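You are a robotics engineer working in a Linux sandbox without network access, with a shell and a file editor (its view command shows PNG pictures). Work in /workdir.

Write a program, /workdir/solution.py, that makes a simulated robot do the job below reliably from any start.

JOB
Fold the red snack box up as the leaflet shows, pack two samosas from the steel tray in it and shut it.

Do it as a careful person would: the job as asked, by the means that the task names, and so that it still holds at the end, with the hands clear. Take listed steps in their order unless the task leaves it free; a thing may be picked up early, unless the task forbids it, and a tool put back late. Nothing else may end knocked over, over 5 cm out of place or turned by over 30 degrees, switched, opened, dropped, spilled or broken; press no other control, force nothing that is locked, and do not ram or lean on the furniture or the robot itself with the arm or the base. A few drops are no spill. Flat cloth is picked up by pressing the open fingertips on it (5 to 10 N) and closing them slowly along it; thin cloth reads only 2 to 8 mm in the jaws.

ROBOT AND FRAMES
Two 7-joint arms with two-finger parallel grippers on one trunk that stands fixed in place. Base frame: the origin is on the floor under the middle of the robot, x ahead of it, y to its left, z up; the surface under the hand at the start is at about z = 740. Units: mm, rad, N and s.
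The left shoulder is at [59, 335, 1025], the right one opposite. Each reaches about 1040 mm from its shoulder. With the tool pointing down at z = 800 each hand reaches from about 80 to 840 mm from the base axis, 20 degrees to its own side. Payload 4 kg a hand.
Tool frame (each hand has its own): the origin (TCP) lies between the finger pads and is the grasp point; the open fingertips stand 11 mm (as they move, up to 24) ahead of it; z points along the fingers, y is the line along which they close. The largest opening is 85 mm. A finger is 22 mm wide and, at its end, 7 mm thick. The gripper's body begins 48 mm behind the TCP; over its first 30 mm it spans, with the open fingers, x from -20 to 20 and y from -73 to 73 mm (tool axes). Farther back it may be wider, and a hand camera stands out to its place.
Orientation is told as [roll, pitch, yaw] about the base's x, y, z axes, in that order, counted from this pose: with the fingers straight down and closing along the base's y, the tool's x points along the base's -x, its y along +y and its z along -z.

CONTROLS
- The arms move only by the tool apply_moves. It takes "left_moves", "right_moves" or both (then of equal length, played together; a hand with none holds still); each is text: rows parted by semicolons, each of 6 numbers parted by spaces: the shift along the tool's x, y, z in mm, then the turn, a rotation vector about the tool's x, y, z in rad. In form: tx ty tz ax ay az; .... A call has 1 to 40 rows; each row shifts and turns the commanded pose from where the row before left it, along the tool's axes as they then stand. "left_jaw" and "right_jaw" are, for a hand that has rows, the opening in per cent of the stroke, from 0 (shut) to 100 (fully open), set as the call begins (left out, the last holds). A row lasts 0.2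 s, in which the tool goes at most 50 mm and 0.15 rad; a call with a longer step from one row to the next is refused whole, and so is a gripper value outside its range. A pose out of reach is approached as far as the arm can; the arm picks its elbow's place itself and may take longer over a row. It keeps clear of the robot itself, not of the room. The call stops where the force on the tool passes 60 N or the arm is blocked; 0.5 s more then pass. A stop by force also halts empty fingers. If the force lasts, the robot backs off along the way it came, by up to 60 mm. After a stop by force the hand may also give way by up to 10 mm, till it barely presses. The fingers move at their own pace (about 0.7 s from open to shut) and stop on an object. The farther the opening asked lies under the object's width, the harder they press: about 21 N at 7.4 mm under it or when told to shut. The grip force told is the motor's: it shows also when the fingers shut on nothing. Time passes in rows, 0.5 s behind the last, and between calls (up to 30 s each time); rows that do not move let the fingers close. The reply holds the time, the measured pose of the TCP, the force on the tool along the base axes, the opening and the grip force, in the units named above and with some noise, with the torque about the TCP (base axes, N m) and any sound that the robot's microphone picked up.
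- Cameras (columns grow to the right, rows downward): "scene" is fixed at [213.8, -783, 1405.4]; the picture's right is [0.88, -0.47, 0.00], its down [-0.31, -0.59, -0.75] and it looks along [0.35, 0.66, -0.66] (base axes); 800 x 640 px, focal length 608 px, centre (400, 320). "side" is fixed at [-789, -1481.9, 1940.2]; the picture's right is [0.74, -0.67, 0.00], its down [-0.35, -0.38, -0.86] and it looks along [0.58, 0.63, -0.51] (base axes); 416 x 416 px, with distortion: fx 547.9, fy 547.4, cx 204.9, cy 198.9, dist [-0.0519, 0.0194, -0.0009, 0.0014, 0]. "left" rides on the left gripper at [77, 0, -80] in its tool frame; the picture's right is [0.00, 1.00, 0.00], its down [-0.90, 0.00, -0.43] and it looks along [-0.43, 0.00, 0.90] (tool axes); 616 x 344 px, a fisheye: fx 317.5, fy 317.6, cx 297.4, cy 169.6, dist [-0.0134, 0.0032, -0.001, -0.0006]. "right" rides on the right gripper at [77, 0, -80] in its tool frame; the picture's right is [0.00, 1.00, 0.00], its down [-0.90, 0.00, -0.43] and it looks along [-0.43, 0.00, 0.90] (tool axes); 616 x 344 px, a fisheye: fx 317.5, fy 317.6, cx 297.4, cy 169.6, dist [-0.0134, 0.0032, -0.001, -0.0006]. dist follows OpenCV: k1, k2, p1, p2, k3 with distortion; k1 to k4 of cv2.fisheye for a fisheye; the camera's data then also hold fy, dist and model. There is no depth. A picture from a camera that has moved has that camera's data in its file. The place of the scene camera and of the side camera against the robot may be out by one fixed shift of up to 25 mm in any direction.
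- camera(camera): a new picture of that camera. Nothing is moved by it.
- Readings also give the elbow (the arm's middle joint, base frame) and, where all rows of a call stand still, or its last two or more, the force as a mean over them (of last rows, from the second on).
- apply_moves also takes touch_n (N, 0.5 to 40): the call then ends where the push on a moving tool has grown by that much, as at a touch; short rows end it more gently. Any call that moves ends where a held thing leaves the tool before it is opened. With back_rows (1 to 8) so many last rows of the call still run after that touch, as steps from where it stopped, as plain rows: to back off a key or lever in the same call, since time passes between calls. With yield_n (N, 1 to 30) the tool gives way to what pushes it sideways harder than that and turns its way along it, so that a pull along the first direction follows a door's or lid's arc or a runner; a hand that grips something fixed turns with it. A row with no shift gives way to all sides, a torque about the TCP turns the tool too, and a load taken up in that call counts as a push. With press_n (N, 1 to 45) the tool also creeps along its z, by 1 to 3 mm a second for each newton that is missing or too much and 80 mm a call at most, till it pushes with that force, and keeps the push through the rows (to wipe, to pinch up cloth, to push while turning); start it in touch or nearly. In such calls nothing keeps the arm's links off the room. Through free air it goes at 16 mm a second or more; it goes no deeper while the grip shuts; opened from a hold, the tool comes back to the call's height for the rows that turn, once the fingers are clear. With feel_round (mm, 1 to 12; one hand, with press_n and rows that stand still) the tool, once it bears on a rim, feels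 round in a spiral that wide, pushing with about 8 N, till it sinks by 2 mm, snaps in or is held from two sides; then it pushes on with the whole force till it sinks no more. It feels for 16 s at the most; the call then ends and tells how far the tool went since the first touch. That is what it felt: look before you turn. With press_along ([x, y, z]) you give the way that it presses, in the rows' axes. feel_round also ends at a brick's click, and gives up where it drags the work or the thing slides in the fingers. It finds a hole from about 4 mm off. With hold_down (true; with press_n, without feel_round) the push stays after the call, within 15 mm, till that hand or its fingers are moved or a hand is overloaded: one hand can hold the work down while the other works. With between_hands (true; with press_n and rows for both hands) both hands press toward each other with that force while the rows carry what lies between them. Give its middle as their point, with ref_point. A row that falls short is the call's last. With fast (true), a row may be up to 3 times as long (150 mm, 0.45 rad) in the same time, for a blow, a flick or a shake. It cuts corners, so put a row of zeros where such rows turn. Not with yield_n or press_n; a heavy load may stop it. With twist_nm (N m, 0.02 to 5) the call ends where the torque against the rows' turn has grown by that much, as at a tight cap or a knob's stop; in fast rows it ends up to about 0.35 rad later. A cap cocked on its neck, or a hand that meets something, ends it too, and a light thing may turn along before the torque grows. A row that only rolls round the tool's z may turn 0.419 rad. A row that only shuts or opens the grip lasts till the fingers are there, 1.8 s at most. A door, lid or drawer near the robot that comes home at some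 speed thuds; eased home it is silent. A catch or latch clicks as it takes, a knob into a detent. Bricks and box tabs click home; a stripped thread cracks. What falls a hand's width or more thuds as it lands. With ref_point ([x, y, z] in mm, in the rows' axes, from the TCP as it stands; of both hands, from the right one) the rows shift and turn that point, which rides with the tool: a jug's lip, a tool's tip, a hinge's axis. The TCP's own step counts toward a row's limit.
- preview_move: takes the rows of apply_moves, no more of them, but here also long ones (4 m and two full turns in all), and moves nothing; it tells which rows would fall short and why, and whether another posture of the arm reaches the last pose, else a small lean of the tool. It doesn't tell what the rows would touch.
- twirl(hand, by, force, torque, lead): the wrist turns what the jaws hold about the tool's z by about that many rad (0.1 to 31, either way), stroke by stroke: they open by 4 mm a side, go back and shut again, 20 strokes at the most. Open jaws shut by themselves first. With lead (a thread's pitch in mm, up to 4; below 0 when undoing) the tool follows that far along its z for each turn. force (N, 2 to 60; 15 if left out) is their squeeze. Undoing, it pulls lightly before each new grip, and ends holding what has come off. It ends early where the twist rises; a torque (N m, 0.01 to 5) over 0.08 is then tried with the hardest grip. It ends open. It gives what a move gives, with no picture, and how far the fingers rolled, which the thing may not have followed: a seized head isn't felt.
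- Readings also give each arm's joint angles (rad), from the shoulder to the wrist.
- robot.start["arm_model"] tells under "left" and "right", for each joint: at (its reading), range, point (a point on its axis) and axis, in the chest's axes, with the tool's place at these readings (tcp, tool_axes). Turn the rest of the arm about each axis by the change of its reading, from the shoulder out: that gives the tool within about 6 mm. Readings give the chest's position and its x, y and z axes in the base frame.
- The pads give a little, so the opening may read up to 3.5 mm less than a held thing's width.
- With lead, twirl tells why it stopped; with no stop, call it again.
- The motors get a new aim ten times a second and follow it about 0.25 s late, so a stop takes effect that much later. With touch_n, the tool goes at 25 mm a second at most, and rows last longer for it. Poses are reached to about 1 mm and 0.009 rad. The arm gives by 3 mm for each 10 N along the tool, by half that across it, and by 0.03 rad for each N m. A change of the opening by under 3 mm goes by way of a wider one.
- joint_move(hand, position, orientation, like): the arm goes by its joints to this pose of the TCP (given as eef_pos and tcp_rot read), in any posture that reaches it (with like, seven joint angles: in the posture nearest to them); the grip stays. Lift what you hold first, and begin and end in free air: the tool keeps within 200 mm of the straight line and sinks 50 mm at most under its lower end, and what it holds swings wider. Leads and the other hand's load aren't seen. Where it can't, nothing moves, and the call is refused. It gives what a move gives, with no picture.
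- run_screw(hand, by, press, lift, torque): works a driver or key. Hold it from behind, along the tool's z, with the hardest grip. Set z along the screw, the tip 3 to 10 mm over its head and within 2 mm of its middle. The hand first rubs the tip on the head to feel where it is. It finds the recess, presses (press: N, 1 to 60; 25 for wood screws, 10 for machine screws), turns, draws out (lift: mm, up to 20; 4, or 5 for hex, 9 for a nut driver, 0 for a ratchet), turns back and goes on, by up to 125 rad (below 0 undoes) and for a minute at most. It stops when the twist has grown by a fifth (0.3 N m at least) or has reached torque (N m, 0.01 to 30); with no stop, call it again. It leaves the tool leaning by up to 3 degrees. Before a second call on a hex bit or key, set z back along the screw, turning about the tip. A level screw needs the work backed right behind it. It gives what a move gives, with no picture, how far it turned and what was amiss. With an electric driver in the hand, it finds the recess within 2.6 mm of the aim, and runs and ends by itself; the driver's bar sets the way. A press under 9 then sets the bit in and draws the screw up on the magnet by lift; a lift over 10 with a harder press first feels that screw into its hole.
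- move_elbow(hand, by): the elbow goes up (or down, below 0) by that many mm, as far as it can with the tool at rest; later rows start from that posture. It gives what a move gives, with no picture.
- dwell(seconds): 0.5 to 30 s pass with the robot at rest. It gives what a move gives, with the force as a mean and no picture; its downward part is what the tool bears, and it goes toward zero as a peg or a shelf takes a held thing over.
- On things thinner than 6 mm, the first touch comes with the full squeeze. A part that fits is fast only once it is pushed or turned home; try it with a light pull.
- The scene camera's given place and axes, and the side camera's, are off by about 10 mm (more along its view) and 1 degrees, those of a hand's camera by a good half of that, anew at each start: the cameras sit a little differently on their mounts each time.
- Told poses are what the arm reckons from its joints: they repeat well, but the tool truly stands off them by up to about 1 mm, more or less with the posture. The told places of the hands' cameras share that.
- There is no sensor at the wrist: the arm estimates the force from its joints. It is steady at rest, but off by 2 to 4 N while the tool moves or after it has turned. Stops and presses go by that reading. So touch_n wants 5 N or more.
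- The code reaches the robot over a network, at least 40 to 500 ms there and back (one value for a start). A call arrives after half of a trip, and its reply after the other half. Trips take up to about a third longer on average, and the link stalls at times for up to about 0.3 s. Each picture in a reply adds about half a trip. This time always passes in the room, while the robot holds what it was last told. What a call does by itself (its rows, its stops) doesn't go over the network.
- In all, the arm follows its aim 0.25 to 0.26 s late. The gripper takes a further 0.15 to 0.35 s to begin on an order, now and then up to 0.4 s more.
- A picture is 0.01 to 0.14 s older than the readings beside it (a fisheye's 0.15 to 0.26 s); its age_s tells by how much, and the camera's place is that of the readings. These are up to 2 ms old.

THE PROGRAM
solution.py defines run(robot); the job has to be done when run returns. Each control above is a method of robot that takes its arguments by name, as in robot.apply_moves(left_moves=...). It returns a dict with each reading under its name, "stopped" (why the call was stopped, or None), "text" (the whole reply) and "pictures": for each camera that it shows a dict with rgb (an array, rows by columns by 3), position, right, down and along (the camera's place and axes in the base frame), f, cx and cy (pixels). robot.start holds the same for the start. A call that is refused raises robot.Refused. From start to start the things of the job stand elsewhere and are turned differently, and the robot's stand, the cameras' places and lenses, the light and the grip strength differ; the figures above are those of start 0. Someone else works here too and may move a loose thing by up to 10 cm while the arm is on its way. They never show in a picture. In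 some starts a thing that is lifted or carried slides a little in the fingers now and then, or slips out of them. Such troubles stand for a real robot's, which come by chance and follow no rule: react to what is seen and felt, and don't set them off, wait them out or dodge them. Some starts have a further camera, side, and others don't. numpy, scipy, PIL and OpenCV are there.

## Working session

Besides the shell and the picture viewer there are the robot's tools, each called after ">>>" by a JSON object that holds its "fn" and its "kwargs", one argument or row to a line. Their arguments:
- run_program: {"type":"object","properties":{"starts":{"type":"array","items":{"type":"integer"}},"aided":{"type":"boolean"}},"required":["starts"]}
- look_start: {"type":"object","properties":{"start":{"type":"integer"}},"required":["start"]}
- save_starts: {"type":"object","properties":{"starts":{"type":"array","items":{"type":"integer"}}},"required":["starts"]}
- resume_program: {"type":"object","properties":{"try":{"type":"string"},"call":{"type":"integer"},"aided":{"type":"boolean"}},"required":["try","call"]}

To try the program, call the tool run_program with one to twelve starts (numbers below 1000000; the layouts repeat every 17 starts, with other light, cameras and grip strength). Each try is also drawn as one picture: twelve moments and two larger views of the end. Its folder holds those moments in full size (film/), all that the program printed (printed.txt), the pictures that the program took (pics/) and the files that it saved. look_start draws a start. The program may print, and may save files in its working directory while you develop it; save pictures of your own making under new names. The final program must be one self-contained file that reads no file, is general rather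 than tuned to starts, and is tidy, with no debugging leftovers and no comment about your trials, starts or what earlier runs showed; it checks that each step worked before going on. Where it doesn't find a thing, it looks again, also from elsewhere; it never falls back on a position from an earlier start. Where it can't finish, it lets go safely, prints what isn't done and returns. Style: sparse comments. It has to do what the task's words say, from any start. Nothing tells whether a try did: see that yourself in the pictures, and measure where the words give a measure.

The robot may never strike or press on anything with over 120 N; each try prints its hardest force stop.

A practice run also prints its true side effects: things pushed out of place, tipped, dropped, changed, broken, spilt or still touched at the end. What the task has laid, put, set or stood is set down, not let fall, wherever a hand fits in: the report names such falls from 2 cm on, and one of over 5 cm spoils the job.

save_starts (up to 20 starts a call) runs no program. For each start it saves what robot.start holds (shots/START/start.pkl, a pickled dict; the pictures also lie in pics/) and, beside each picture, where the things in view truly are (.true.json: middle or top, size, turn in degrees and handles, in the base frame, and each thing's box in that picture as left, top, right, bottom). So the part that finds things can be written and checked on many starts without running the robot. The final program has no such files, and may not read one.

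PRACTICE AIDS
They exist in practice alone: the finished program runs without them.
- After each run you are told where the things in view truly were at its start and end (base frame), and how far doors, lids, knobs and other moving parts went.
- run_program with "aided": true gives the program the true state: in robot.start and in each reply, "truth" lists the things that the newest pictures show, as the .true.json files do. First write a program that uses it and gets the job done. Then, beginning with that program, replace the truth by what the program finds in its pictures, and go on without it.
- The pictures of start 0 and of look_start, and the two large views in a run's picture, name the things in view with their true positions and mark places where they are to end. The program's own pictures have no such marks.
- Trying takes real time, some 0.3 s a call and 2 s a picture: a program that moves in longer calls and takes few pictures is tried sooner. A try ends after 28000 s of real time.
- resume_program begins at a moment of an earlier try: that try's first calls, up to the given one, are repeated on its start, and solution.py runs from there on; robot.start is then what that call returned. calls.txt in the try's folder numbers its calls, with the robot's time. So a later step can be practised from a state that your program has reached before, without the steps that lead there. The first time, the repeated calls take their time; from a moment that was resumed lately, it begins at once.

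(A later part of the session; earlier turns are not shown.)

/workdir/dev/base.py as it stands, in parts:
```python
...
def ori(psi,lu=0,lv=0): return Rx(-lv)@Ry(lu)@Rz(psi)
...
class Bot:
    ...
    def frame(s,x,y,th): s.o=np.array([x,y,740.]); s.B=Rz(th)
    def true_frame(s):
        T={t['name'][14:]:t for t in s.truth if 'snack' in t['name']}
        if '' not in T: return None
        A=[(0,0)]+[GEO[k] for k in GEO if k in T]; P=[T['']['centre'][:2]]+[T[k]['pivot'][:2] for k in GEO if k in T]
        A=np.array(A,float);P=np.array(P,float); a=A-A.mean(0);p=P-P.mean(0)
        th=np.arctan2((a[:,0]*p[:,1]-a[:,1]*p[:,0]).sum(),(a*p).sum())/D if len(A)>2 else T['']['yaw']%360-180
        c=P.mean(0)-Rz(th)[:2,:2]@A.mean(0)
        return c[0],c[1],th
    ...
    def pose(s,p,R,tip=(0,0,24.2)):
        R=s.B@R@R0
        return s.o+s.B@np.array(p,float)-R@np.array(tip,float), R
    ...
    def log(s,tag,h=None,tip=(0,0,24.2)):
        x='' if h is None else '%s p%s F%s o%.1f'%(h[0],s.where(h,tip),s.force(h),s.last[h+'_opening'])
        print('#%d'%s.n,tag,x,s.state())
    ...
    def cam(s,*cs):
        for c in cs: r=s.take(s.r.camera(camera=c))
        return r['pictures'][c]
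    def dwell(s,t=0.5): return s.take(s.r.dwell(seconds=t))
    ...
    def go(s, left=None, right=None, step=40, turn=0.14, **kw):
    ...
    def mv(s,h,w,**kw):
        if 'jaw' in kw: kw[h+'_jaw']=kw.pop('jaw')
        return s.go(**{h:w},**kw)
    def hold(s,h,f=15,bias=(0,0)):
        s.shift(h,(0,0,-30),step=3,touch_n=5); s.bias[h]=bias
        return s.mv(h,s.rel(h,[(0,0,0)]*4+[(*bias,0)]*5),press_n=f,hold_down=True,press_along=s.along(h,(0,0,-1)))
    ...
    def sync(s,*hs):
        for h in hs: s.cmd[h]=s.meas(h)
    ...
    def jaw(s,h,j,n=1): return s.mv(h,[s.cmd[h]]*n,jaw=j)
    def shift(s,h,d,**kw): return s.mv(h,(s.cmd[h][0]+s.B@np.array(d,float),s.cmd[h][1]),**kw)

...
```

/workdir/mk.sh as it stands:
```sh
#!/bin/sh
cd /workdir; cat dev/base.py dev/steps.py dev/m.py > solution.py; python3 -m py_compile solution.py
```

```bash
cd /workdir
tail -3 runs/034_start14/calls.txt; cat > dev/m.py <<'E'
def main(robot):
    b=Bot(robot); b.frame(413,-45.6,2.0); b.cam('scene'); b.frame(*b.true_frame()); b.only='Ebf Ebn B Lid Wf Wn Tk'
    RL=ori(180,0,25); R=ori(90,0,-15); tip=(-11,0,24.2)
    b.go(left=b.pose((0,10,110),RL),right=b.pose((0,-360,100),R,tip),left_jaw=0,right_jaw=0); b.sync(L,Rr)
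    b.go(left=b.pose((0,10,15),RL),right=b.pose((0,-362,10),R,tip))
    b.hold(L,30); b.sync(Rr); b.cam('scene')
    b.mv(Rr,[b.pose((0,-362,1.5),R,tip),b.pose((0,-349,1.5),R,tip)],step=5); b.log('press',Rr,tip)
    def at(a,r,dh=0): return b.pose((0,-91.6-r*np.cos(a*D),1.5+dh+r*np.sin(a*D)),R,tip)
    for a in (3,8,15,25,35,45,55,65,75,85,95,105,115):
        b.mv(Rr,at(a,np.interp(a,[0,25,55,115],[257,256,245,225])),step=20); b.log('a%d'%a,Rr,tip)
    b.dwell(5); b.log('held',Rr,tip); b.cam('scene')
    b.mv(Rr,[at(a,225) for a in (100,85,70,55)]); b.log('off',Rr,tip)
    b.cam('scene')
E
./mk.sh
```

```text
108 247.7 s apply_moves
109 247.7 s camera
110 247.8 s camera
```

>>> {"fn": "resume_program", "kwargs": {
  "try": "034_start14",
  "call": 108,
  "aided": true
}}

```text
start 14: the program ran to its end; ended at 281 s after 24 calls; force stops 0; side effects: snack box is still touched; snack box roll is still touched; picture: runs/035_start14/film.png
truly, at the start (base frame, mm): red snack box middle [411.0, -46.0, 741.0], turned -178.0 degrees; samosa middle [455.0, 287.0, 753.0], turned -8.0 degrees; red snack box inside top [411.0, -48.0, 743.0], turned -178.0 degrees; samosa middle [484.0, 365.0, 753.0], turned 152.0 degrees; steel tray middle [471.0, 327.0, 745.0], turned -20.0 degrees; red snack box left back ear middle [536.0, -157.0, 741.0], turned to 0.0 degrees (shut 90.0, open 0.0); red baby t-shirt middle [723.0, 417.0, 760.0], its own corners (two of the hem, then the upper outer ends) [[679.0, 438.0, 741.0], [711.0, 435.0, 742.0], [661.0, 448.0, 743.0], [754.0, 363.0, 741.0]], the middle of its top edge [730.0, 486.0, 742.0], 28% lying open; red snack box left side middle [533.0, -42.0, 741.0], turned to 0.0 degrees (shut 90.0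, open 0.0); leaflet middle [742.0, -67.0, 873.0], turned -87.0 degrees; red snack box back wall middle [415.0, -162.0, 741.0], turned to -0.0 degrees (shut 90.0, open 0.0); red snack box left lid wing middle [530.0, -273.0, 741.0], turned to 0.0 degrees (shut 90.0, open 0.0); red snack box lid middle [419.0, -273.0, 741.0], turned to 0.0 degrees (shut 90.0, open 0.0); red snack box left front ear middle [528.0, 76.0, 741.0], turned to -0.0 degrees (shut 90.0, open 0.0); red snack box right back ear middle [294.0, -165.0, 741.0], turned to 0.0 degrees (shut 90.0, open 0.0); red snack box front wall middle [408.0, 70.0, 741.0], turned to -0.0 degrees (shut 90.0, open 0.0); red snack box inner wall middle [406.0, 126.0, 741.0], turned to 0.0 degrees (shut 90.0, open 0.0)
truly, at the end (base frame, mm): red snack box middle [414.0, -46.0, 741.0], turned -178.0 degrees; samosa middle [455.0, 287.0, 753.0], turned -8.0 degrees; red snack box inside top [414.0, -48.0, 743.0], turned -178.0 degrees; samosa middle [484.0, 365.0, 753.0], turned 152.0 degrees; red snack box inner wall middle [411.0, 39.0, 766.0], turned to 86.1 degrees (shut 90.0, open 0.0); red snack box front wall middle [411.0, 45.0, 766.0], turned to 90.4 degrees (shut 90.0, open 0.0); red snack box wall top middle [411.0, 42.0, 790.0], turned to 94.0 degrees (shut 90.0, open 0.0); red snack box left front ear middle [478.0, 44.0, 766.0], turned to 90.0 degrees (shut 90.0, open 0.0); red snack box left side middle [510.0, -43.0, 766.0], turned to 89.7 degrees (shut 90.0, open 0.0); red snack box right front ear middle [344.0, 40.0, 766.0], turned to 89.9 degrees (shut 90.0, open 0.0); red snack box right side middle [317.0, -49.0, 766.0], turned to 89.7 degrees (shut 90.0, open 0.0); red snack box left back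 ear middle [486.0, -138.0, 766.0], turned to 77.3 degrees (shut 90.0, open 0.0); red snack box right back ear middle [347.0, -142.0, 766.0], turned to 78.7 degrees (shut 90.0, open 0.0); red snack box back wall middle [417.0, -162.0, 741.0], turned to -0.0 degrees (shut 90.0, open 0.0); red snack box lid middle [421.0, -273.0, 741.0], turned to -0.0 degrees (shut 90.0, open 0.0); red snack box lid flap middle [424.0, -380.0, 742.0], turned to 0.0 degrees (shut 90.0, open 0.0)
truly, parts that move: red snack box left back ear turns from 90 (shut) to 0 (open) degrees: 0 at the start, 0 to 77.4 on the way, 77.3 at the end; red snack box left side turns from 90 (shut) to 0 (open) degrees: 0 at the start, 0 to 89.8 on the way, 89.7 at the end; red snack box back wall turns from 90 (shut) to 0 (open) degrees: -0 at the start, -1.1 to 0.3 on the way, -0 at the end; red snack box left lid wing turns from 90 (shut) to 0 (open) degrees: 0 at the start, 0 to 0 on the way, 0 at the end; red snack box lid turns from 90 (shut) to 0 (open) degrees: 0 at the start, -0.3 to 0.1 on the way, -0 at the end; red snack box left front ear turns from 90 (shut) to 0 (open) degrees: -0 at the start, -0 to 90.5 on the way, 90 at the end; red snack box right back ear turns from 90 (shut) to 0 (open) degrees: 0 at the start, 0 to 78.7 on the way, 78.7 at the end; red snack box front wall turns from 90 (shut) to 0 (open) degrees: -0 at the start, -0 to 90.5 on the way, 90.4 at the end
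#7 press r p[   1.6 -352.8    5. ] F[-1.9 -7.4 10.8] o0.0 Ebf=77.4 Ebn=78.7 | box -0.2 0.2 -0.2 z0 t0
#8 a3 r p[  -0.4 -347.8   14.7] F[-1.8 -1.5  0.7] o0.0 Ebf=77.4 Ebn=78.7 | box -0.2 0.2 -0.2 z0 t0
#9 a8 r p[  -0.6 -345.8   37.5] F[-0.8 -1.1 -0.9] o0.0 Ebf=77.4 Ebn=78.7 | box -0.2 0.2 -0.2 z0 t0
#10 a15 r p[  -0.6 -339.6   68. ] F[-3.4 -1.5 -0.7] o0.0 Ebf=77.4 Ebn=78.7 | box -0.2 0.2 -0.2 z0 t0
#11 a25 r p[  -0.  -324.2  109.8] F[-3.3 -0.9 -1.6] o0.0 Ebf=77.4 Ebn=78.7 | box -0.2 0.2 -0.2 z0 t0
#12 a35 r p[   0.1 -298.3  146.4] F[-1.  -1.2 -1.8] o0.0 Ebf=77.3 Ebn=78.7 | box -0.2 0.2 -0.2 z0 t0
#13 a45 r p[   0.2 -267.2  177.4] F[-2.8  0.4 -0.2] o0.0 Ebf=77.3 Ebn=78.7 | box -0.2 0.2 -0.2 z0 t0
#14 a55 r p[   0.  -232.5  202.6] F[-1.2 -1.8 -1.1] o0.0 Ebf=77.3 Ebn=78.7 | box -0.2 0.2 -0.2 z0 t0
#15 a65 r p[   0.3 -193.9  220.9] F[-2.  -1.  -0.5] o0.0 Ebf=77.3 Ebn=78.7 | box -0.2 0.2 -0.2 z0 t0
#16 a75 r p[  -0.1 -153.8  231.5] F[-1.3 -3.5  1. ] o0.0 Ebf=77.3 Ebn=78.7 | box 0.0 0.4 0.0 z0 t0
#17 a85 r p[   0.4 -112.   235.5] F[-1.5 -2.9 -0.5] o0.0 Ebf=77.3 Ebn=78.7 | box 0.0 0.4 0.0 z0 t0
#18 a95 r p[ -0.  -71.8 232.4] F[-1.3 -3.6  0.2] o0.0 Ebf=77.3 Ebn=78.7 | box 0.0 0.4 0.0 z0 t0
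#19 a105 r p[  0.7 -33.4 221.4] F[-2.8 -3.3  1. ] o0.0 Ebf=77.3 Ebn=78.7 | box 0.0 0.4 0.0 z0 t0
#20 a115 r p[ -0.6   3.4 204.6] F[-1.4 -2.3  0.3] o0.0 Ebf=77.3 Ebn=78.7 | box 0.0 0.4 0.0 z0 t0
#21 held r p[  0.1   3.2 204.9] F[-0.  -1.3  0.2] o0.0 Ebf=77.3 Ebn=78.7 | box 0.0 0.4 0.0 z0 t0
#23 off r p[  -0.3 -221.3  185.8] F[-2.   1.6  2. ] o0.0 Ebf=77.3 Ebn=78.7 | box 0.0 0.4 0.0 z0 t0
```

```bash
cd /workdir; cat > dev/m.py <<'E'
def main(robot):
    b=Bot(robot); b.frame(413,-45.6,2.0); b.cam('scene'); b.frame(*b.true_frame()); b.only='Ebf Ebn B Lid Wf Wn Tk'
    RL=ori(180,0,25); R=ori(90,0,2); tip=(-11,0,24.2)
    b.go(left=b.pose((0,-15,110),RL),right=b.pose((0,-360,100),R,tip),left_jaw=0,right_jaw=0); b.sync(L,Rr)
    b.go(left=b.pose((0,-15,15),RL),right=b.pose((0,-362,10),R,tip))
    b.hold(L,30); b.sync(Rr); b.cam('scene')
    b.mv(Rr,[b.pose((0,-362,-1.5),R,tip),b.pose((0,-348,-1.5),R,tip)],step=5); b.log('press',Rr,tip)
    def at(a,r): return b.pose((0,-91.6-r*np.cos(a*D),-1.5+r*np.sin(a*D)),ori(90,0,np.interp(a,[3,25,60,110],[2,-20,-20,0])),tip)
    for a in (3,8,15,25,35,45,55,70,85,100,115):
        b.mv(Rr,at(a,np.interp(a,[0,25,55,115],[256,253,245,225])),step=20); b.log('a%d'%a,Rr,tip)
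    b.dwell(5); b.log('held',Rr,tip); b.cam('scene')
    b.mv(Rr,[at(a,225) for a in (100,85,70,55)]); b.log('off',Rr,tip)
    b.cam('scene')
E
./mk.sh
```

```text
(no output)
```

>>> {"fn": "resume_program", "kwargs": {
  "try": "034_start14",
  "call": 108,
  "aided": true
}}

```text
start 14: the program ran to its end; ended at 280 s after 22 calls; force stops 0; side effects: snack box is still touched; picture: runs/036_start14/film.png
truly, at the start (base frame, mm): red snack box middle [411.0, -46.0, 741.0], turned -178.0 degrees; samosa middle [455.0, 287.0, 753.0], turned -8.0 degrees; red snack box inside top [411.0, -48.0, 743.0], turned -178.0 degrees; samosa middle [484.0, 365.0, 753.0], turned 152.0 degrees; steel tray middle [471.0, 327.0, 745.0], turned -20.0 degrees; red snack box left back ear middle [536.0, -157.0, 741.0], turned to 0.0 degrees (shut 90.0, open 0.0); red baby t-shirt middle [723.0, 417.0, 760.0], its own corners (two of the hem, then the upper outer ends) [[679.0, 438.0, 741.0], [711.0, 435.0, 742.0], [661.0, 448.0, 743.0], [754.0, 363.0, 741.0]], the middle of its top edge [730.0, 486.0, 742.0], 28% lying open; red snack box left side middle [533.0, -42.0, 741.0], turned to 0.0 degrees (shut 90.0, open 0.0); leaflet middle [742.0, -67.0, 873.0], turned -87.0 degrees; red snack box back wall middle [415.0, -162.0, 741.0], turned to -0.0 degrees (shut 90.0, open 0.0); red snack box left lid wing middle [530.0, -273.0, 741.0], turned to 0.0 degrees (shut 90.0, open 0.0); red snack box lid middle [419.0, -273.0, 741.0], turned to 0.0 degrees (shut 90.0, open 0.0); red snack box left front ear middle [528.0, 76.0, 741.0], turned to -0.0 degrees (shut 90.0, open 0.0); red snack box right back ear middle [294.0, -165.0, 741.0], turned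 to 0.0 degrees (shut 90.0, open 0.0); red snack box front wall middle [408.0, 70.0, 741.0], turned to -0.0 degrees (shut 90.0, open 0.0); red snack box inner wall middle [406.0, 126.0, 741.0], turned to 0.0 degrees (shut 90.0, open 0.0)
truly, at the end (base frame, mm): red snack box middle [414.0, -47.0, 741.0], turned -178.0 degrees; samosa middle [455.0, 287.0, 753.0], turned -8.0 degrees; red snack box inside top [415.0, -49.0, 743.0], turned -178.0 degrees; red snack box inner wall middle [412.0, 38.0, 767.0], turned to 93.7 degrees (shut 90.0, open 0.0); red snack box left side middle [511.0, -44.0, 766.0], turned to 89.0 degrees (shut 90.0, open 0.0); red snack box front wall middle [412.0, 45.0, 766.0], turned to 89.4 degrees (shut 90.0, open 0.0); red snack box wall top middle [412.0, 42.0, 791.0], turned to 85.4 degrees (shut 90.0, open 0.0); red snack box right side middle [318.0, -50.0, 766.0], turned to 89.0 degrees (shut 90.0, open 0.0); red snack box left back ear middle [487.0, -139.0, 766.0], turned to 77.3 degrees (shut 90.0, open 0.0); red snack box right back ear middle [347.0, -143.0, 766.0], turned to 78.7 degrees (shut 90.0, open 0.0); red snack box back wall middle [418.0, -163.0, 741.0], turned to 0.1 degrees (shut 90.0, open 0.0); red snack box left front ear middle [479.0, 44.0, 767.0], turned to 89.6 degrees (shut 90.0, open 0.0); red snack box right front ear middle [344.0, 39.0, 767.0], turned to 89.6 degrees (shut 90.0, open 0.0); red snack box lid middle [421.0, -272.0, 760.0], turned to 12.0 degrees (shut 90.0, open 0.0); red snack box lid flap middle [425.0, -376.0, 782.0], turned to 1.1 degrees (shut 90.0, open 0.0); red snack box right lid wing middle [310.0, -279.0, 760.0], turned to -0.0 degrees (shut 90.0, open 0.0)
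truly, parts that move: red snack box left back ear turns from 90 (shut) to 0 (open) degrees: 0 at the start, 0 to 77.4 on the way, 77.3 at the end; red snack box left side turns from 90 (shut) to 0 (open) degrees: 0 at the start, 0 to 89 on the way, 89 at the end; red snack box back wall turns from 90 (shut) to 0 (open) degrees: -0 at the start, -0 to 3 on the way, 0.1 at the end; red snack box left lid wing turns from 90 (shut) to 0 (open) degrees: 0 at the start, 0 to 0 on the way, -0 at the end; red snack box lid turns from 90 (shut) to 0 (open) degrees: 0 at the start, -0.1 to 50.3 on the way, 12 at the end; red snack box left front ear turns from 90 (shut) to 0 (open) degrees: -0 at the start, -0 to 89.6 on the way, 89.6 at the end; red snack box right back ear turns from 90 (shut) to 0 (open) degrees: 0 at the start, 0 to 78.7 on the way, 78.7 at the end; red snack box front wall turns from 90 (shut) to 0 (open) degrees: -0 at the start, -0 to 89.4 on the way, 89.4 at the end
#7 press r p[   0.7 -354.9    0. ] F[ -2.2 -12.8   5.5] o0.0 Ebf=77.4 Ebn=78.7 | box -0.0 -0.6 0.0 z0 t0
#8 a3 r p[   0.9 -354.4   11.5] F[ -0.  -12.7   1. ] o0.0 Ebf=77.4 Ebn=78.7 B=1 Lid=2 | box 0.2 -0.6 0.0 z0 t0
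#9 a8 r p[   0.4 -351.8   34. ] F[ -1.2 -13.   -0.1] o0.0 Ebf=77.4 Ebn=78.7 B=2.3 Lid=6.5 | box 0.2 -0.2 -0.2 z0 t0
#10 a15 r p[   0.5 -345.    65.5] F[ -2.5 -14.5   0.5] o0.0 Ebf=77.4 Ebn=78.7 B=3 Lid=13.9 Tk=1.9 | box 0.4 -0.0 0.0 z0 t0
#11 a25 r p[   0.5 -325.8  107.2] F[-2.5 -9.9  4. ] o0.0 Ebf=77.4 Ebn=78.7 Lid=29.2 Tk=4.2 | box 0.4 -0.0 0.0 z0 t0
#12 a35 r p[   0.4 -300.   143.2] F[-1.5 -9.   2.8] o0.0 Ebf=77.3 Ebn=78.7 Lid=41.1 Tk=4.2 | box 0.4 -0.0 0.0 z0 t0
#13 a45 r p[   0.5 -268.2  174.7] F[-3.2 -5.6  1.6] o0.0 Ebf=77.3 Ebn=78.7 B=2.5 Lid=50.3 Tk=4.2 | box 0.4 -0.0 0.0 z0 t0
#14 a55 r p[   0.8 -233.1  199. ] F[-0.6 -1.  -0.2] o0.0 Ebf=77.3 Ebn=78.7 Lid=11.9 Tk=1.1 | box 0.4 -0.2 -0.2 z0 t0
#15 a70 r p[   0.4 -174.2  223.8] F[-1.2 -0.8 -0.4] o0.0 Ebf=77.3 Ebn=78.7 Lid=11.9 Tk=1.1 | box 0.4 -0.4 -0.2 z0 t0
#16 a85 r p[   0.4 -113.   233.1] F[-0.4 -3.4 -1.2] o0.0 Ebf=77.3 Ebn=78.7 Lid=11.9 | box 0.4 -0.6 0.0 z0 t0
#17 a100 r p[  0.2 -52.  225.3] F[-1.7 -2.   0.7] o0.0 Ebf=77.3 Ebn=78.7 Lid=11.9 | box 0.4 -0.6 0.0 z0 t0
#18 a115 r p[  0.8   2.6 202.5] F[-3.  -2.1  1.1] o0.0 Ebf=77.3 Ebn=78.7 Lid=11.9 | box 0.6 -0.6 -0.1 z0 t0
#19 held r p[  0.3   2.8 202.5] F[-1.9 -2.6  0.4] o0.0 Ebf=77.3 Ebn=78.7 Lid=11.9 | box 0.6 -0.6 -0.1 z0 t0
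#21 off r p[   0.1 -220.9  182.9] F[0.2 1.  0.8] o0.0 Ebf=77.3 Ebn=78.7 Lid=12 Tk=1.1 | box 0.6 -0.6 -0.1 z0 t0
```

```bash
cd /workdir; cat > dev/m.py <<'E'
def turned(b,pose,p,axis,a):
    c=b.o+b.B@np.array(p,float); Q=Rot.from_rotvec(b.B@np.array(axis,float)*a*D).as_matrix()
    return c+Q@(pose[0]-c),Q@pose[1]
def main(robot):
    b=Bot(robot); b.frame(413,-45.6,2.0); b.cam('scene'); b.frame(*b.true_frame()); b.only='T Ebf Ebn B Lid Wf Wn Tk'
    b.sync(L); b.jaw(L,4,4); b.log('pinch',L); P=b.cmd[L]
    R=ori(90,0,-35); tip=(-11,0,24.2)
    b.mv(Rr,[b.pose((0,-200,100),ori(90),tip),b.pose((0,-375,60),R,tip)]); b.sync(Rr)
    b.mv(L,[turned(b,P,(0,93,0),(1,0,0),-a) for a in (3,6,9)]); b.cam('scene'); b.log('tilt',L)
    b.mv(Rr,[b.pose((0,-375,18),R,tip),b.pose((0,-334,18),R,tip)],step=20); b.cam('scene')
    b.mv(L,[turned(b,P,(0,93,0),(1,0,0),-a) for a in (6,3,0)]); b.log('down',L)
    def at(a,r): return b.pose((0,-91.6-r*np.cos(a*D),1.5+r*np.sin(a*D)),R,tip)
    for a,r in ((10,243),(20,243),(30,243),(40,240),(50,235),(58,220),(62,180),(62,140),(62,100),(65,70),(72,50),(80,42),(88,42),(92,42)):
        b.mv(Rr,at(a,r),step=20); b.log('a%d'%a,Rr,tip)
    b.dwell(5); b.log('held',Rr,tip); b.cam('scene')
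    b.mv(Rr,[at(a,45) for a in (75,60,45,30)]); b.shift(Rr,(0,-60,0)); b.log('off',Rr,tip)
    b.cam('scene')
E
./mk.sh
```

```text
(no output)
```

>>> {"fn": "resume_program", "kwargs": {
  "try": "034_start14",
  "call": 106,
  "aided": true
}}

```text
start 14: the program ran to its end; ended at 277 s after 27 calls; force stops 0; side effects: snack box front is still touched; snack box inner is still touched; picture: runs/037_start14/film.png
truly, at the start (base frame, mm): red snack box middle [411.0, -46.0, 741.0], turned -178.0 degrees; samosa middle [455.0, 287.0, 753.0], turned -8.0 degrees; red snack box inside top [411.0, -48.0, 743.0], turned -178.0 degrees; samosa middle [484.0, 365.0, 753.0], turned 152.0 degrees; steel tray middle [471.0, 327.0, 745.0], turned -20.0 degrees; red snack box left back ear middle [536.0, -157.0, 741.0], turned to 0.0 degrees (shut 90.0, open 0.0); red baby t-shirt middle [723.0, 417.0, 760.0], its own corners (two of the hem, then the upper outer ends) [[679.0, 438.0, 741.0], [711.0, 435.0, 742.0], [661.0, 448.0, 743.0], [754.0, 363.0, 741.0]], the middle of its top edge [730.0, 486.0, 742.0], 28% lying open; red snack box left side middle [533.0, -42.0, 741.0], turned to 0.0 degrees (shut 90.0, open 0.0); leaflet middle [742.0, -67.0, 873.0], turned -87.0 degrees; red snack box back wall middle [415.0, -162.0, 741.0], turned to -0.0 degrees (shut 90.0, open 0.0); red snack box left lid wing middle [530.0, -273.0, 741.0], turned to 0.0 degrees (shut 90.0, open 0.0); red snack box lid middle [419.0, -273.0, 741.0], turned to 0.0 degrees (shut 90.0, open 0.0); red snack box left front ear middle [528.0, 76.0, 741.0], turned to -0.0 degrees (shut 90.0, open 0.0); red snack box right back ear middle [294.0, -165.0, 741.0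], turned to 0.0 degrees (shut 90.0, open 0.0); red snack box front wall middle [408.0, 70.0, 741.0], turned to -0.0 degrees (shut 90.0, open 0.0); red snack box inner wall middle [406.0, 126.0, 741.0], turned to 0.0 degrees (shut 90.0, open 0.0)
truly, at the end (base frame, mm): red snack box middle [413.0, -46.0, 742.0], turned -178.0 degrees; samosa middle [455.0, 287.0, 753.0], turned -8.0 degrees; red snack box inside top [413.0, -48.0, 743.0], turned -178.0 degrees; samosa middle [484.0, 365.0, 753.0], turned 152.0 degrees; red snack box wall top middle [410.0, 42.0, 791.0], turned to 84.8 degrees (shut 90.0, open 0.0); red snack box inner wall middle [410.0, 39.0, 767.0], turned to 95.7 degrees (shut 90.0, open 0.0); red snack box front wall middle [410.0, 45.0, 766.0], turned to 89.6 degrees (shut 90.0, open 0.0); red snack box left front ear middle [478.0, 44.0, 767.0], turned to 89.6 degrees (shut 90.0, open 0.0); red snack box right front ear middle [342.0, 40.0, 767.0], turned to 89.6 degrees (shut 90.0, open 0.0); red snack box lid middle [419.0, -209.0, 828.0], turned to 72.7 degrees (shut 90.0, open 0.0); red snack box back wall middle [417.0, -162.0, 743.0], turned to 2.7 degrees (shut 90.0, open 0.0); red snack box left side middle [510.0, -43.0, 766.0], turned to 89.0 degrees (shut 90.0, open 0.0); red snack box right side middle [316.0, -50.0, 766.0], turned to 89.0 degrees (shut 90.0, open 0.0); red snack box right lid wing middle [308.0, -213.0, 831.0], turned to -0.0 degrees (shut 90.0, open 0.0); red snack box left lid wing middle [530.0, -206.0, 831.0], turned to -0.0 degrees (shut 90.0, open 0.0); red snack box left back ear middle [486.0, -138.0, 766.0], turned to 77.5 degrees (shut 90.0, open 0.0)
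truly, parts that move: red snack box left back ear turns from 90 (shut) to 0 (open) degrees: 0 at the start, 0 to 90.3 on the way, 77.5 at the end; red snack box left side turns from 90 (shut) to 0 (open) degrees: 0 at the start, 0 to 89 on the way, 89 at the end; red snack box back wall turns from 90 (shut) to 0 (open) degrees: -0 at the start, -1.1 to 11.7 on the way, 2.7 at the end; red snack box left lid wing turns from 90 (shut) to 0 (open) degrees: 0 at the start, 0 to 0 on the way, -0 at the end; red snack box lid turns from 90 (shut) to 0 (open) degrees: 0 at the start, -1.1 to 131.6 on the way, 72.7 at the end; red snack box left front ear turns from 90 (shut) to 0 (open) degrees: -0 at the start, -0 to 90 on the way, 89.6 at the end; red snack box right back ear turns from 90 (shut) to 0 (open) degrees: 0 at the start, 0 to 90.3 on the way, 78.8 at the end; red snack box front wall turns from 90 (shut) to 0 (open) degrees: -0 at the start, -0 to 90.5 on the way, 89.6 at the end
#2 pinch l p[-0.1 88.5 19.5] F[-0.4 -0.5  0.8] o9.4 Ebf=77.3 Ebn=78.7 T=85.4 | box -1.0 -0.2 0.2 z1 t0
#5 tilt l p[ 0.3 91.7 19.7] F[ 0.9 -0.6 -0.3] o9.4 Ebf=77.3 Ebn=78.7 T=85.2 Lid=-1.1 | box -0.2 1.3 0.3 z14 t9
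#8 down l p[ 0.1 88.1 19.4] F[-0.6  2.5  2.4] o9.4 Ebf=77.3 T=85.2 Lid=5 | box -0.5 -0.2 0.3 z1 t0
#9 a10 r p[   0.5 -331.2   43.6] F[-3.4 -1.9 -2.3] o0.0 Ebf=77.3 T=85.2 Lid=7.2 Tk=0.7 | box -0.5 -0.4 0.3 z1 t0
#10 a20 r p[   0.1 -319.7   84.5] F[-2.  -2.1 -1.1] o0.0 Ebf=77.3 T=85.2 Lid=11.2 Tk=1.4 | box -0.5 -0.2 0.3 z2 t1
#11 a30 r p[   0.1 -301.2  123.4] F[-2.1 -0.6 -1.4] o0.0 Ebf=77.4 T=85.2 Lid=17 Tk=2.2 | box -0.5 -0.4 0.3 z3 t2
#12 a40 r p[  -0.2 -275.   155.5] F[-2.5 -2.1 -0.6] o0.0 Ebf=77.5 T=85.2 Lid=27.8 Tk=2.4 | box -0.5 -0.4 0.3 z3 t2
#13 a50 r p[   0.3 -242.4  181.6] F[-2.3 -2.1 -1.5] o0.0 Ebf=77.7 T=85.2 Lid=39.3 Tk=2.5 | box -0.5 -0.4 0.3 z3 t2
#14 a58 r p[   0.4 -208.1  188.2] F[-2.1 -1.8  1. ] o0.0 Ebf=77.8 T=85.1 Lid=50.5 Tk=2.3 | box -0.5 -0.2 0.3 z2 t1
#15 a62 r p[   0.1 -174.7  160.1] F[-1.2 -3.1 -0.4] o0.0 T=84.9 B=10.2 Lid=67.2 Tk=1.3 | box -0.6 -0.2 0.2 z1 t0
#16 a62 r p[  -0.3 -156.6  124.8] F[-1.8 -2.6  0.5] o0.0 T=84.9 B=10.9 Lid=71.1 Tk=1.2 | box -0.6 0.0 0.0 z1 t0
#17 a62 r p[   0.3 -138.5   89.6] F[-3.6 -0.9  1.7] o0.0 Ebf=77.5 Ebn=78.6 T=84.9 B=11.7 Lid=79.5 Tk=1.1 | box -0.4 0.5 0.4 z1 t0
#18 a65 r p[  -0.8 -120.5   65.1] F[ 0.2 -3.   3. ] o0.0 Ebf=77.5 Ebn=78.6 T=84.9 B=9 Lid=100.8 | box -0.4 0.5 0.4 z0 t0
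#19 a72 r p[  -0.2 -106.7   49.2] F[-0.6 -4.2  2.9] o0.0 Ebf=77.5 Ebn=78.6 T=84.9 B=6.3 Lid=122.9 | box -0.4 0.5 0.4 z1 t0
#20 a80 r p[ -0.4 -99.3  43.5] F[-1.7 -3.9  4.6] o0.0 Ebf=90.1 Ebn=90.1 T=84.9 B=8.3 Lid=131.6 Tk=1.1 | box -0.4 0.5 0.4 z0 t0
#21 a88 r p[  0.2 -96.3  43.6] F[-1.9 -9.8  4.4] o0.0 Ebf=90.3 Ebn=90.2 T=84.8 B=8.3 Lid=131.6 Tk=1.1 | box -0.0 2.9 0.4 z0 t0
#22 a92 r p[  0.1 -94.6  43.8] F[ -1.  -12.5   5.1] o0.0 Ebf=90.3 Ebn=90.3 T=84.8 B=8.4 Lid=131.6 Tk=1.1 | box 0.0 4.5 0.4 z0 t0
#23 held r p[  0.1 -94.1  44.1] F[ -1.3 -12.3   5.5] o0.0 Ebf=90.3 Ebn=90.2 T=84.8 B=8.9 Lid=131.3 Tk=1.1 | box -0.3 4.9 0.4 z0 t0
#26 off r p[  -0.5 -190.4   23.2] F[-2.2 -0.2  1.3] o0.0 Ebf=77.5 T=84.8 B=2.7 Lid=72.9 | box -0.6 0.0 0.0 z1 t0
```

```bash
cd /workdir
cat > dev/m.py <<'E'
def main(robot):
    b=Bot(robot); b.frame(413,-45.6,2.0); b.cam('scene'); b.frame(*b.true_frame()); b.only='Ebf Ebn B Lid Wf Wn Tk'
    RL=ori(180,0,25); R=ori(90,0,2); tip=(-11,0,24.2)
    b.go(left=b.pose((0,-15,110),RL),right=b.pose((0,-360,100),R,tip),left_jaw=0,right_jaw=0); b.sync(L,Rr)
    b.go(left=b.pose((0,-15,15),RL),right=b.pose((0,-362,10),R,tip))
    b.hold(L,35); b.sync(Rr); b.cam('scene')
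    b.mv(Rr,[b.pose((0,-362,-1.5),R,tip),b.pose((0,-349,-1.5),R,tip)],step=5); b.log('press',Rr,tip)
    def at(e,r,B=0,lean=-35): return b.pose((0,-91.6-49*np.cos(B*D)-r*np.cos(e*D),-1.5+49*np.sin(B*D)+r*np.sin(e*D)),ori(90,0,lean),tip)
    b.mv(Rr,[at(e,r,0,l) for e,r,l in ((3,208,2),(10,207,-5),(20,206,-15),(30,205,-25),(40,204,-30))],step=20); b.log('a40',Rr,tip)
    b.mv(Rr,[at(55,203),at(70,200),at(80,190,5)],step=40); b.log('a80',Rr,tip)
    b.mv(Rr,[at(80,30,8),at(82,14,8)],step=40); b.log('root',Rr,tip); b.cam('left')
    for B in (15,25,35,45):
        b.mv(Rr,at(90,14,B),step=20); b.log('B%d'%B,Rr,tip)
    def wall(B,r=43): return b.pose((0,-91.6-r*np.cos(B*D)-1.5*np.sin(B*D),1.5+r*np.sin(B*D)-1.5*np.cos(B*D)),ori(90,0,-35),tip)
    b.mv(Rr,[wall(55,55),wall(65,45),wall(80),wall(95)],step=20); b.log('up',Rr,tip)
    b.dwell(5); b.log('held',Rr,tip); b.cam('scene')
    b.mv(Rr,[wall(a) for a in (75,60,45,35)]); b.shift(Rr,(0,-120,20)); b.log('off',Rr,tip)
    b.cam('scene')
E
./mk.sh
```

```text
(no output)
```

>>> {"fn": "resume_program", "kwargs": {
  "try": "034_start14",
  "call": 108,
  "aided": true
}}

```text
start 14: the program ran to its end; ended at 278 s after 21 calls; force stops 0; side effects: snack box is still touched; picture: runs/038_start14/film.png
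truly, at the start (base frame, mm): red snack box middle [411.0, -46.0, 741.0], turned -178.0 degrees; samosa middle [455.0, 287.0, 753.0], turned -8.0 degrees; red snack box inside top [411.0, -48.0, 743.0], turned -178.0 degrees; samosa middle [484.0, 365.0, 753.0], turned 152.0 degrees; steel tray middle [471.0, 327.0, 745.0], turned -20.0 degrees; red snack box left back ear middle [536.0, -157.0, 741.0], turned to 0.0 degrees (shut 90.0, open 0.0); red baby t-shirt middle [723.0, 417.0, 760.0], its own corners (two of the hem, then the upper outer ends) [[679.0, 438.0, 741.0], [711.0, 435.0, 742.0], [661.0, 448.0, 743.0], [754.0, 363.0, 741.0]], the middle of its top edge [730.0, 486.0, 742.0], 28% lying open; red snack box left side middle [533.0, -42.0, 741.0], turned to 0.0 degrees (shut 90.0, open 0.0); leaflet middle [742.0, -67.0, 873.0], turned -87.0 degrees; red snack box back wall middle [415.0, -162.0, 741.0], turned to -0.0 degrees (shut 90.0, open 0.0); red snack box left lid wing middle [530.0, -273.0, 741.0], turned to 0.0 degrees (shut 90.0, open 0.0); red snack box lid middle [419.0, -273.0, 741.0], turned to 0.0 degrees (shut 90.0, open 0.0); red snack box left front ear middle [528.0, 76.0, 741.0], turned to -0.0 degrees (shut 90.0, open 0.0); red snack box right back ear middle [294.0, -165.0, 741.0], turned to 0.0 degrees (shut 90.0, open 0.0); red snack box front wall middle [408.0, 70.0, 741.0], turned to -0.0 degrees (shut 90.0, open 0.0); red snack box inner wall middle [406.0, 126.0, 741.0], turned to 0.0 degrees (shut 90.0, open 0.0)
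truly, at the end (base frame, mm): red snack box middle [415.0, -47.0, 741.0], turned -178.0 degrees; red snack box inside top [415.0, -49.0, 743.0], turned -178.0 degrees; samosa middle [484.0, 365.0, 753.0], turned 152.0 degrees; red snack box lid middle [422.0, -274.0, 746.0], turned to 2.9 degrees (shut 90.0, open 0.0); red snack box lid flap middle [425.0, -380.0, 755.0], turned to 10.0 degrees (shut 90.0, open 0.0); red snack box inner wall middle [412.0, 37.0, 767.0], turned to 93.8 degrees (shut 90.0, open 0.0); red snack box left side middle [511.0, -44.0, 766.0], turned to 89.0 degrees (shut 90.0, open 0.0); red snack box front wall middle [412.0, 45.0, 766.0], turned to 89.4 degrees (shut 90.0, open 0.0); red snack box wall top middle [412.0, 41.0, 791.0], turned to 85.3 degrees (shut 90.0, open 0.0); red snack box right side middle [318.0, -50.0, 766.0], turned to 89.0 degrees (shut 90.0, open 0.0); red snack box left back ear middle [488.0, -139.0, 766.0], turned to 77.3 degrees (shut 90.0, open 0.0); red snack box right back ear middle [348.0, -143.0, 766.0], turned to 78.7 degrees (shut 90.0, open 0.0); red snack box back wall middle [418.0, -163.0, 741.0], turned to 0.1 degrees (shut 90.0, open 0.0); red snack box left front ear middle [479.0, 43.0, 767.0], turned to 89.6 degrees (shut 90.0, open 0.0); red snack box right front ear middle [344.0, 39.0, 767.0], turned to 89.6 degrees (shut 90.0, open 0.0); red snack box left lid wing middle [533.0, -274.0, 746.0], turned to -0.0 degrees (shut 90.0, open 0.0)
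truly, parts that move: red snack box left back ear turns from 90 (shut) to 0 (open) degrees: 0 at the start, 0 to 77.4 on the way, 77.3 at the end; red snack box left side turns from 90 (shut) to 0 (open) degrees: 0 at the start, 0 to 89 on the way, 89 at the end; red snack box back wall turns from 90 (shut) to 0 (open) degrees: -0 at the start, -0 to 0.1 on the way, 0.1 at the end; red snack box left lid wing turns from 90 (shut) to 0 (open) degrees: 0 at the start, 0 to 0 on the way, -0 at the end; red snack box lid turns from 90 (shut) to 0 (open) degrees: 0 at the start, -0.1 to 2.9 on the way, 2.9 at the end; red snack box left front ear turns from 90 (shut) to 0 (open) degrees: -0 at the start, -0 to 89.6 on the way, 89.6 at the end; red snack box right back ear turns from 90 (shut) to 0 (open) degrees: 0 at the start, 0 to 78.7 on the way, 78.7 at the end; red snack box front wall turns from 90 (shut) to 0 (open) degrees: -0 at the start, -0 to 89.4 on the way, 89.4 at the end
#7 press r p[   0.4 -354.6   -0.2] F[ -2.2 -12.9   4.3] o0.0 Ebf=77.4 Ebn=78.7 | box -0.0 -0.6 0.0 z0 t0
#8 a40 r p[   0.5 -297.6  128.8] F[-4.  -0.7  0.2] o0.0 Ebf=77.3 Ebn=78.7 Lid=2.8 Tk=10 | box 0.4 -0.6 0.0 z0 t0
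#9 a80 r p[   0.5 -172.9  189. ] F[-1.  -2.2  0.4] o0.0 Ebf=77.3 Ebn=78.7 Lid=2.8 | box 0.4 -0.6 0.0 z0 t0
#10 root r p[  -0.5 -141.7   18. ] F[-3.3 -1.2  1.4] o0.0 Ebf=77.3 Ebn=78.7 Lid=2.8 | box 0.4 -0.6 0.0 z0 t0
#12 B15 r p[   0.7 -139.4   24.4] F[-2.  -0.7 -0.2] o0.0 Ebf=77.3 Ebn=78.7 Lid=2.8 | box 0.4 -0.6 0.0 z0 t0
#13 B25 r p[   0.2 -136.6   32. ] F[ 0.4 -1.5 -0.5] o0.0 Ebf=77.3 Ebn=78.7 Lid=2.8 | box 0.4 -0.6 0.0 z0 t0
#14 B35 r p[   0.2 -132.1   39.9] F[-0.  -1.3 -2.3] o0.0 Ebf=77.3 Ebn=78.7 Lid=2.8 | box 0.4 -0.6 0.0 z0 t0
#15 B45 r p[   0.3 -126.6   46.1] F[-2.   0.3 -1.3] o0.0 Ebf=77.3 Ebn=78.7 Lid=2.8 | box 0.4 -0.6 0.0 z0 t0
#16 up r p[  0.  -90.2  44.2] F[-1.1 -3.7  0.9] o0.0 Ebf=77.3 Ebn=78.7 Lid=2.8 | box 0.4 -0.6 0.0 z0 t0
#17 held r p[  0.1 -90.2  44.4] F[-1.4 -3.7  0.7] o0.0 Ebf=77.3 Ebn=78.7 Lid=2.8 | box 0.6 -1.0 -0.1 z0 t0
#20 off r p[   1.1 -247.2   44. ] F[-3.4  0.1  0.8] o0.0 Ebf=77.3 Ebn=78.7 Lid=2.9 Tk=10 | box 0.6 -1.0 -0.1 z0 t0
```

```bash
cd /workdir; cat >> dev/steps.py <<'E'

def turned(b,pose,p,axis,a):
    c=b.o+b.B@np.array(p,float); Q=Rot.from_rotvec(b.B@np.array(axis,float)*a*D).as_matrix()
    return c+Q@(pose[0]-c),Q@pose[1]
def fold_back(b):
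    b.sync(L); b.jaw(L,4,4); P=b.cmd[L]
    R=ori(90,0,-35); tip=(-11,0,24.2)
    b.mv(Rr,[b.pose((0,-200,100),ori(90),tip),b.pose((0,-375,60),R,tip)]); b.sync(Rr)
    b.mv(L,[turned(b,P,(0,93,0),(1,0,0),-a) for a in (3,6,9)])
    b.mv(Rr,[b.pose((0,-375,18),R,tip),b.pose((0,-334,18),R,tip)],step=20)
    b.mv(L,[turned(b,P,(0,93,0),(1,0,0),-a) for a in (6,3,0)])
    b.jaw(L,40,3); b.shift(L,(0,0,70)); RL=ori(180,0,25)
    b.mv(L,[b.pose((0,-15,80),RL),b.pose((0,-15,20),RL)],jaw=0); b.hold(L,35); b.sync(Rr); b.cam('scene'); b.log('held',Rr,tip)
    def at(e,r,B=0): return b.pose((0,-91.6-49*np.cos(B*D)-r*np.cos(e*D),-1.5+49*np.sin(B*D)+r*np.sin(e*D)),R,tip)
    b.mv(Rr,[at(e,193,8) for e in (15,30,45,60,70,80)],step=40); b.log('a80',Rr,tip)
    b.mv(Rr,[at(80,30,8),at(82,14,8)],step=40); b.log('root',Rr,tip); b.cam('left')
    for B in (15,25,35,45):
        b.mv(Rr,at(90,14,B),step=20); b.log('B%d'%B,Rr,tip)
    def wall(B,r=43): return b.pose((0,-91.6-r*np.cos(B*D)-1.5*np.sin(B*D),1.5+r*np.sin(B*D)-1.5*np.cos(B*D)),R,tip)
    b.mv(Rr,[wall(55,55),wall(65,45),wall(80),wall(95)],step=20); b.log('up',Rr,tip)
    b.dwell(5); b.log('held',Rr,tip); b.cam('scene')
    b.mv(Rr,[wall(a) for a in (75,60,45,35)]); b.shift(Rr,(0,-120,20)); b.log('off',Rr,tip)
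E
cat > dev/m.py <<'E'
def main(robot):
    b=Bot(robot); b.frame(413,-45.6,2.0); b.cam('scene'); b.frame(*b.true_frame()); b.only='Ebf Ebn B Lid Wf Wn Tk'
    fold_back(b)
    b.cam('scene')
E
./mk.sh
```

```text
(no output)
```

>>> {"fn": "resume_program", "kwargs": {
  "try": "034_start14",
  "call": 106,
  "aided": true
}}

```text
start 14: the program ran to its end; ended at 282 s after 25 calls; force stops 0; side effects: snack box is still touched; picture: runs/039_start14/film.png
truly, at the start (base frame, mm): red snack box middle [411.0, -46.0, 741.0], turned -178.0 degrees; samosa middle [455.0, 287.0, 753.0], turned -8.0 degrees; red snack box inside top [411.0, -48.0, 743.0], turned -178.0 degrees; samosa middle [484.0, 365.0, 753.0], turned 152.0 degrees; steel tray middle [471.0, 327.0, 745.0], turned -20.0 degrees; red snack box left back ear middle [536.0, -157.0, 741.0], turned to 0.0 degrees (shut 90.0, open 0.0); red baby t-shirt middle [723.0, 417.0, 760.0], its own corners (two of the hem, then the upper outer ends) [[679.0, 438.0, 741.0], [711.0, 435.0, 742.0], [661.0, 448.0, 743.0], [754.0, 363.0, 741.0]], the middle of its top edge [730.0, 486.0, 742.0], 28% lying open; red snack box left side middle [533.0, -42.0, 741.0], turned to 0.0 degrees (shut 90.0, open 0.0); leaflet middle [742.0, -67.0, 873.0], turned -87.0 degrees; red snack box back wall middle [415.0, -162.0, 741.0], turned to -0.0 degrees (shut 90.0, open 0.0); red snack box left lid wing middle [530.0, -273.0, 741.0], turned to 0.0 degrees (shut 90.0, open 0.0); red snack box lid middle [419.0, -273.0, 741.0], turned to 0.0 degrees (shut 90.0, open 0.0); red snack box left front ear middle [528.0, 76.0, 741.0], turned to -0.0 degrees (shut 90.0, open 0.0); red snack box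 right back ear middle [294.0, -165.0, 741.0], turned to 0.0 degrees (shut 90.0, open 0.0); red snack box front wall middle [408.0, 70.0, 741.0], turned to -0.0 degrees (shut 90.0, open 0.0); red snack box inner wall middle [406.0, 126.0, 741.0], turned to 0.0 degrees (shut 90.0, open 0.0)
truly, at the end (base frame, mm): red snack box middle [415.0, -41.0, 741.0], turned -177.0 degrees; red snack box inside top [416.0, -43.0, 743.0], turned -177.0 degrees; samosa middle [484.0, 365.0, 753.0], turned 152.0 degrees; red snack box inner wall middle [412.0, 43.0, 767.0], turned to 95.7 degrees (shut 90.0, open 0.0); red snack box left side middle [512.0, -37.0, 766.0], turned to 88.7 degrees (shut 90.0, open 0.0); red snack box right side middle [319.0, -46.0, 766.0], turned to 88.8 degrees (shut 90.0, open 0.0); red snack box front wall middle [411.0, 50.0, 766.0], turned to 89.5 degrees (shut 90.0, open 0.0); red snack box wall top middle [412.0, 47.0, 791.0], turned to 83.4 degrees (shut 90.0, open 0.0); red snack box back wall middle [421.0, -157.0, 744.0], turned to 6.2 degrees (shut 90.0, open 0.0); red snack box lid middle [423.0, -212.0, 828.0], turned to 63.4 degrees (shut 90.0, open 0.0); red snack box right back ear middle [350.0, -138.0, 766.0], turned to 78.8 degrees (shut 90.0, open 0.0); red snack box left back ear middle [490.0, -132.0, 766.0], turned to 77.6 degrees (shut 90.0, open 0.0); red snack box left front ear middle [479.0, 50.0, 767.0], turned to 89.9 degrees (shut 90.0, open 0.0); red snack box right front ear middle [344.0, 44.0, 767.0], turned to 89.7 degrees (shut 90.0, open 0.0); red snack box lid flap middle [425.0, -249.0, 927.0], turned to -1.2 degrees (shut 90.0, open 0.0); red snack box right lid wing middle [312.0, -218.0, 831.0], turned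 to 0.0 degrees (shut 90.0, open 0.0)
truly, parts that move: red snack box left back ear turns from 90 (shut) to 0 (open) degrees: 0 at the start, 0 to 79 on the way, 77.6 at the end; red snack box left side turns from 90 (shut) to 0 (open) degrees: 0 at the start, 0 to 89 on the way, 88.7 at the end; red snack box back wall turns from 90 (shut) to 0 (open) degrees: -0 at the start, -0.1 to 20.3 on the way, 6.2 at the end; red snack box left lid wing turns from 90 (shut) to 0 (open) degrees: 0 at the start, 0 to 0 on the way, 0 at the end; red snack box lid turns from 90 (shut) to 0 (open) degrees: 0 at the start, -1.1 to 118.3 on the way, 63.4 at the end; red snack box left front ear turns from 90 (shut) to 0 (open) degrees: -0 at the start, -0 to 89.9 on the way, 89.9 at the end; red snack box right back ear turns from 90 (shut) to 0 (open) degrees: 0 at the start, 0 to 79.2 on the way, 78.8 at the end; red snack box front wall turns from 90 (shut) to 0 (open) degrees: -0 at the start, -0 to 89.7 on the way, 89.5 at the end
#12 held r p[  -0.3 -333.9   18.2] F[-2.3 -2.3  1.2] o0.0 Ebf=77.3 Ebn=78.6 B=4.8 Lid=4.6 | box -0.3 3.2 0.5 z0 t0
#13 a80 r p[   0.5 -174.6  194.7] F[-1.2 -2.3 -0.2] o0.0 Ebf=77.5 Ebn=78.6 B=16.3 Lid=61.9 Tk=2.3 | box -0.1 2.8 0.3 z0 t0
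#14 root r p[   0.6 -142.6   18.2] F[-0.5 -1.5  0.9] o0.0 Ebf=77.5 Ebn=78.6 B=9.2 Lid=66.1 | box 0.3 2.6 0.5 z0 t0
#16 B15 r p[   0.1 -140.5   24.1] F[-2.2 -4.5 -2.1] o0.0 Ebf=77.5 Ebn=78.6 B=13.2 Lid=63.2 | box 0.3 2.6 0.5 z0 t0
#17 B25 r p[   0.7 -139.6   31.1] F[-1.4 -5.5 -5.6] o0.0 Ebf=77.8 Ebn=78.7 B=18.8 Lid=59 | box 0.3 2.6 0.5 z0 t0
#18 B35 r p[   0.5 -135.6   38.9] F[-2.3 -8.  -2.8] o0.0 Ebf=78.2 Ebn=78.9 B=19.8 Lid=72.2 | box 0.5 2.4 0.6 z0 t0
#19 B45 r p[   0.8 -129.3   45.8] F[-3.3 -8.4 -1.8] o0.0 Ebf=78.6 Ebn=79.1 B=20.3 Lid=83.7 | box 0.5 2.4 0.6 z0 t0
#20 up r p[   3.1 -102.8   46.6] F[ -3.  -26.6   9. ] o0.0 Ebf=78.6 Ebn=78.9 B=19.7 Lid=118.3 Tk=-7 | box 0.9 3.4 0.5 z0 t0
#21 held r p[   4.1 -100.9   46.8] F[ -0.9 -24.5  10.3] o0.0 Ebf=79 Ebn=79.2 B=19.8 Lid=118.2 Tk=-7 | box 1.6 5.0 0.6 z0 t0
#24 off r p[   0.  -248.6   44.2] F[-1.9  1.1  1.1] o0.0 Ebf=77.6 Ebn=78.8 B=6.2 Lid=63.4 Tk=-1.2 | box 1.6 4.8 0.8 z0 t0
```

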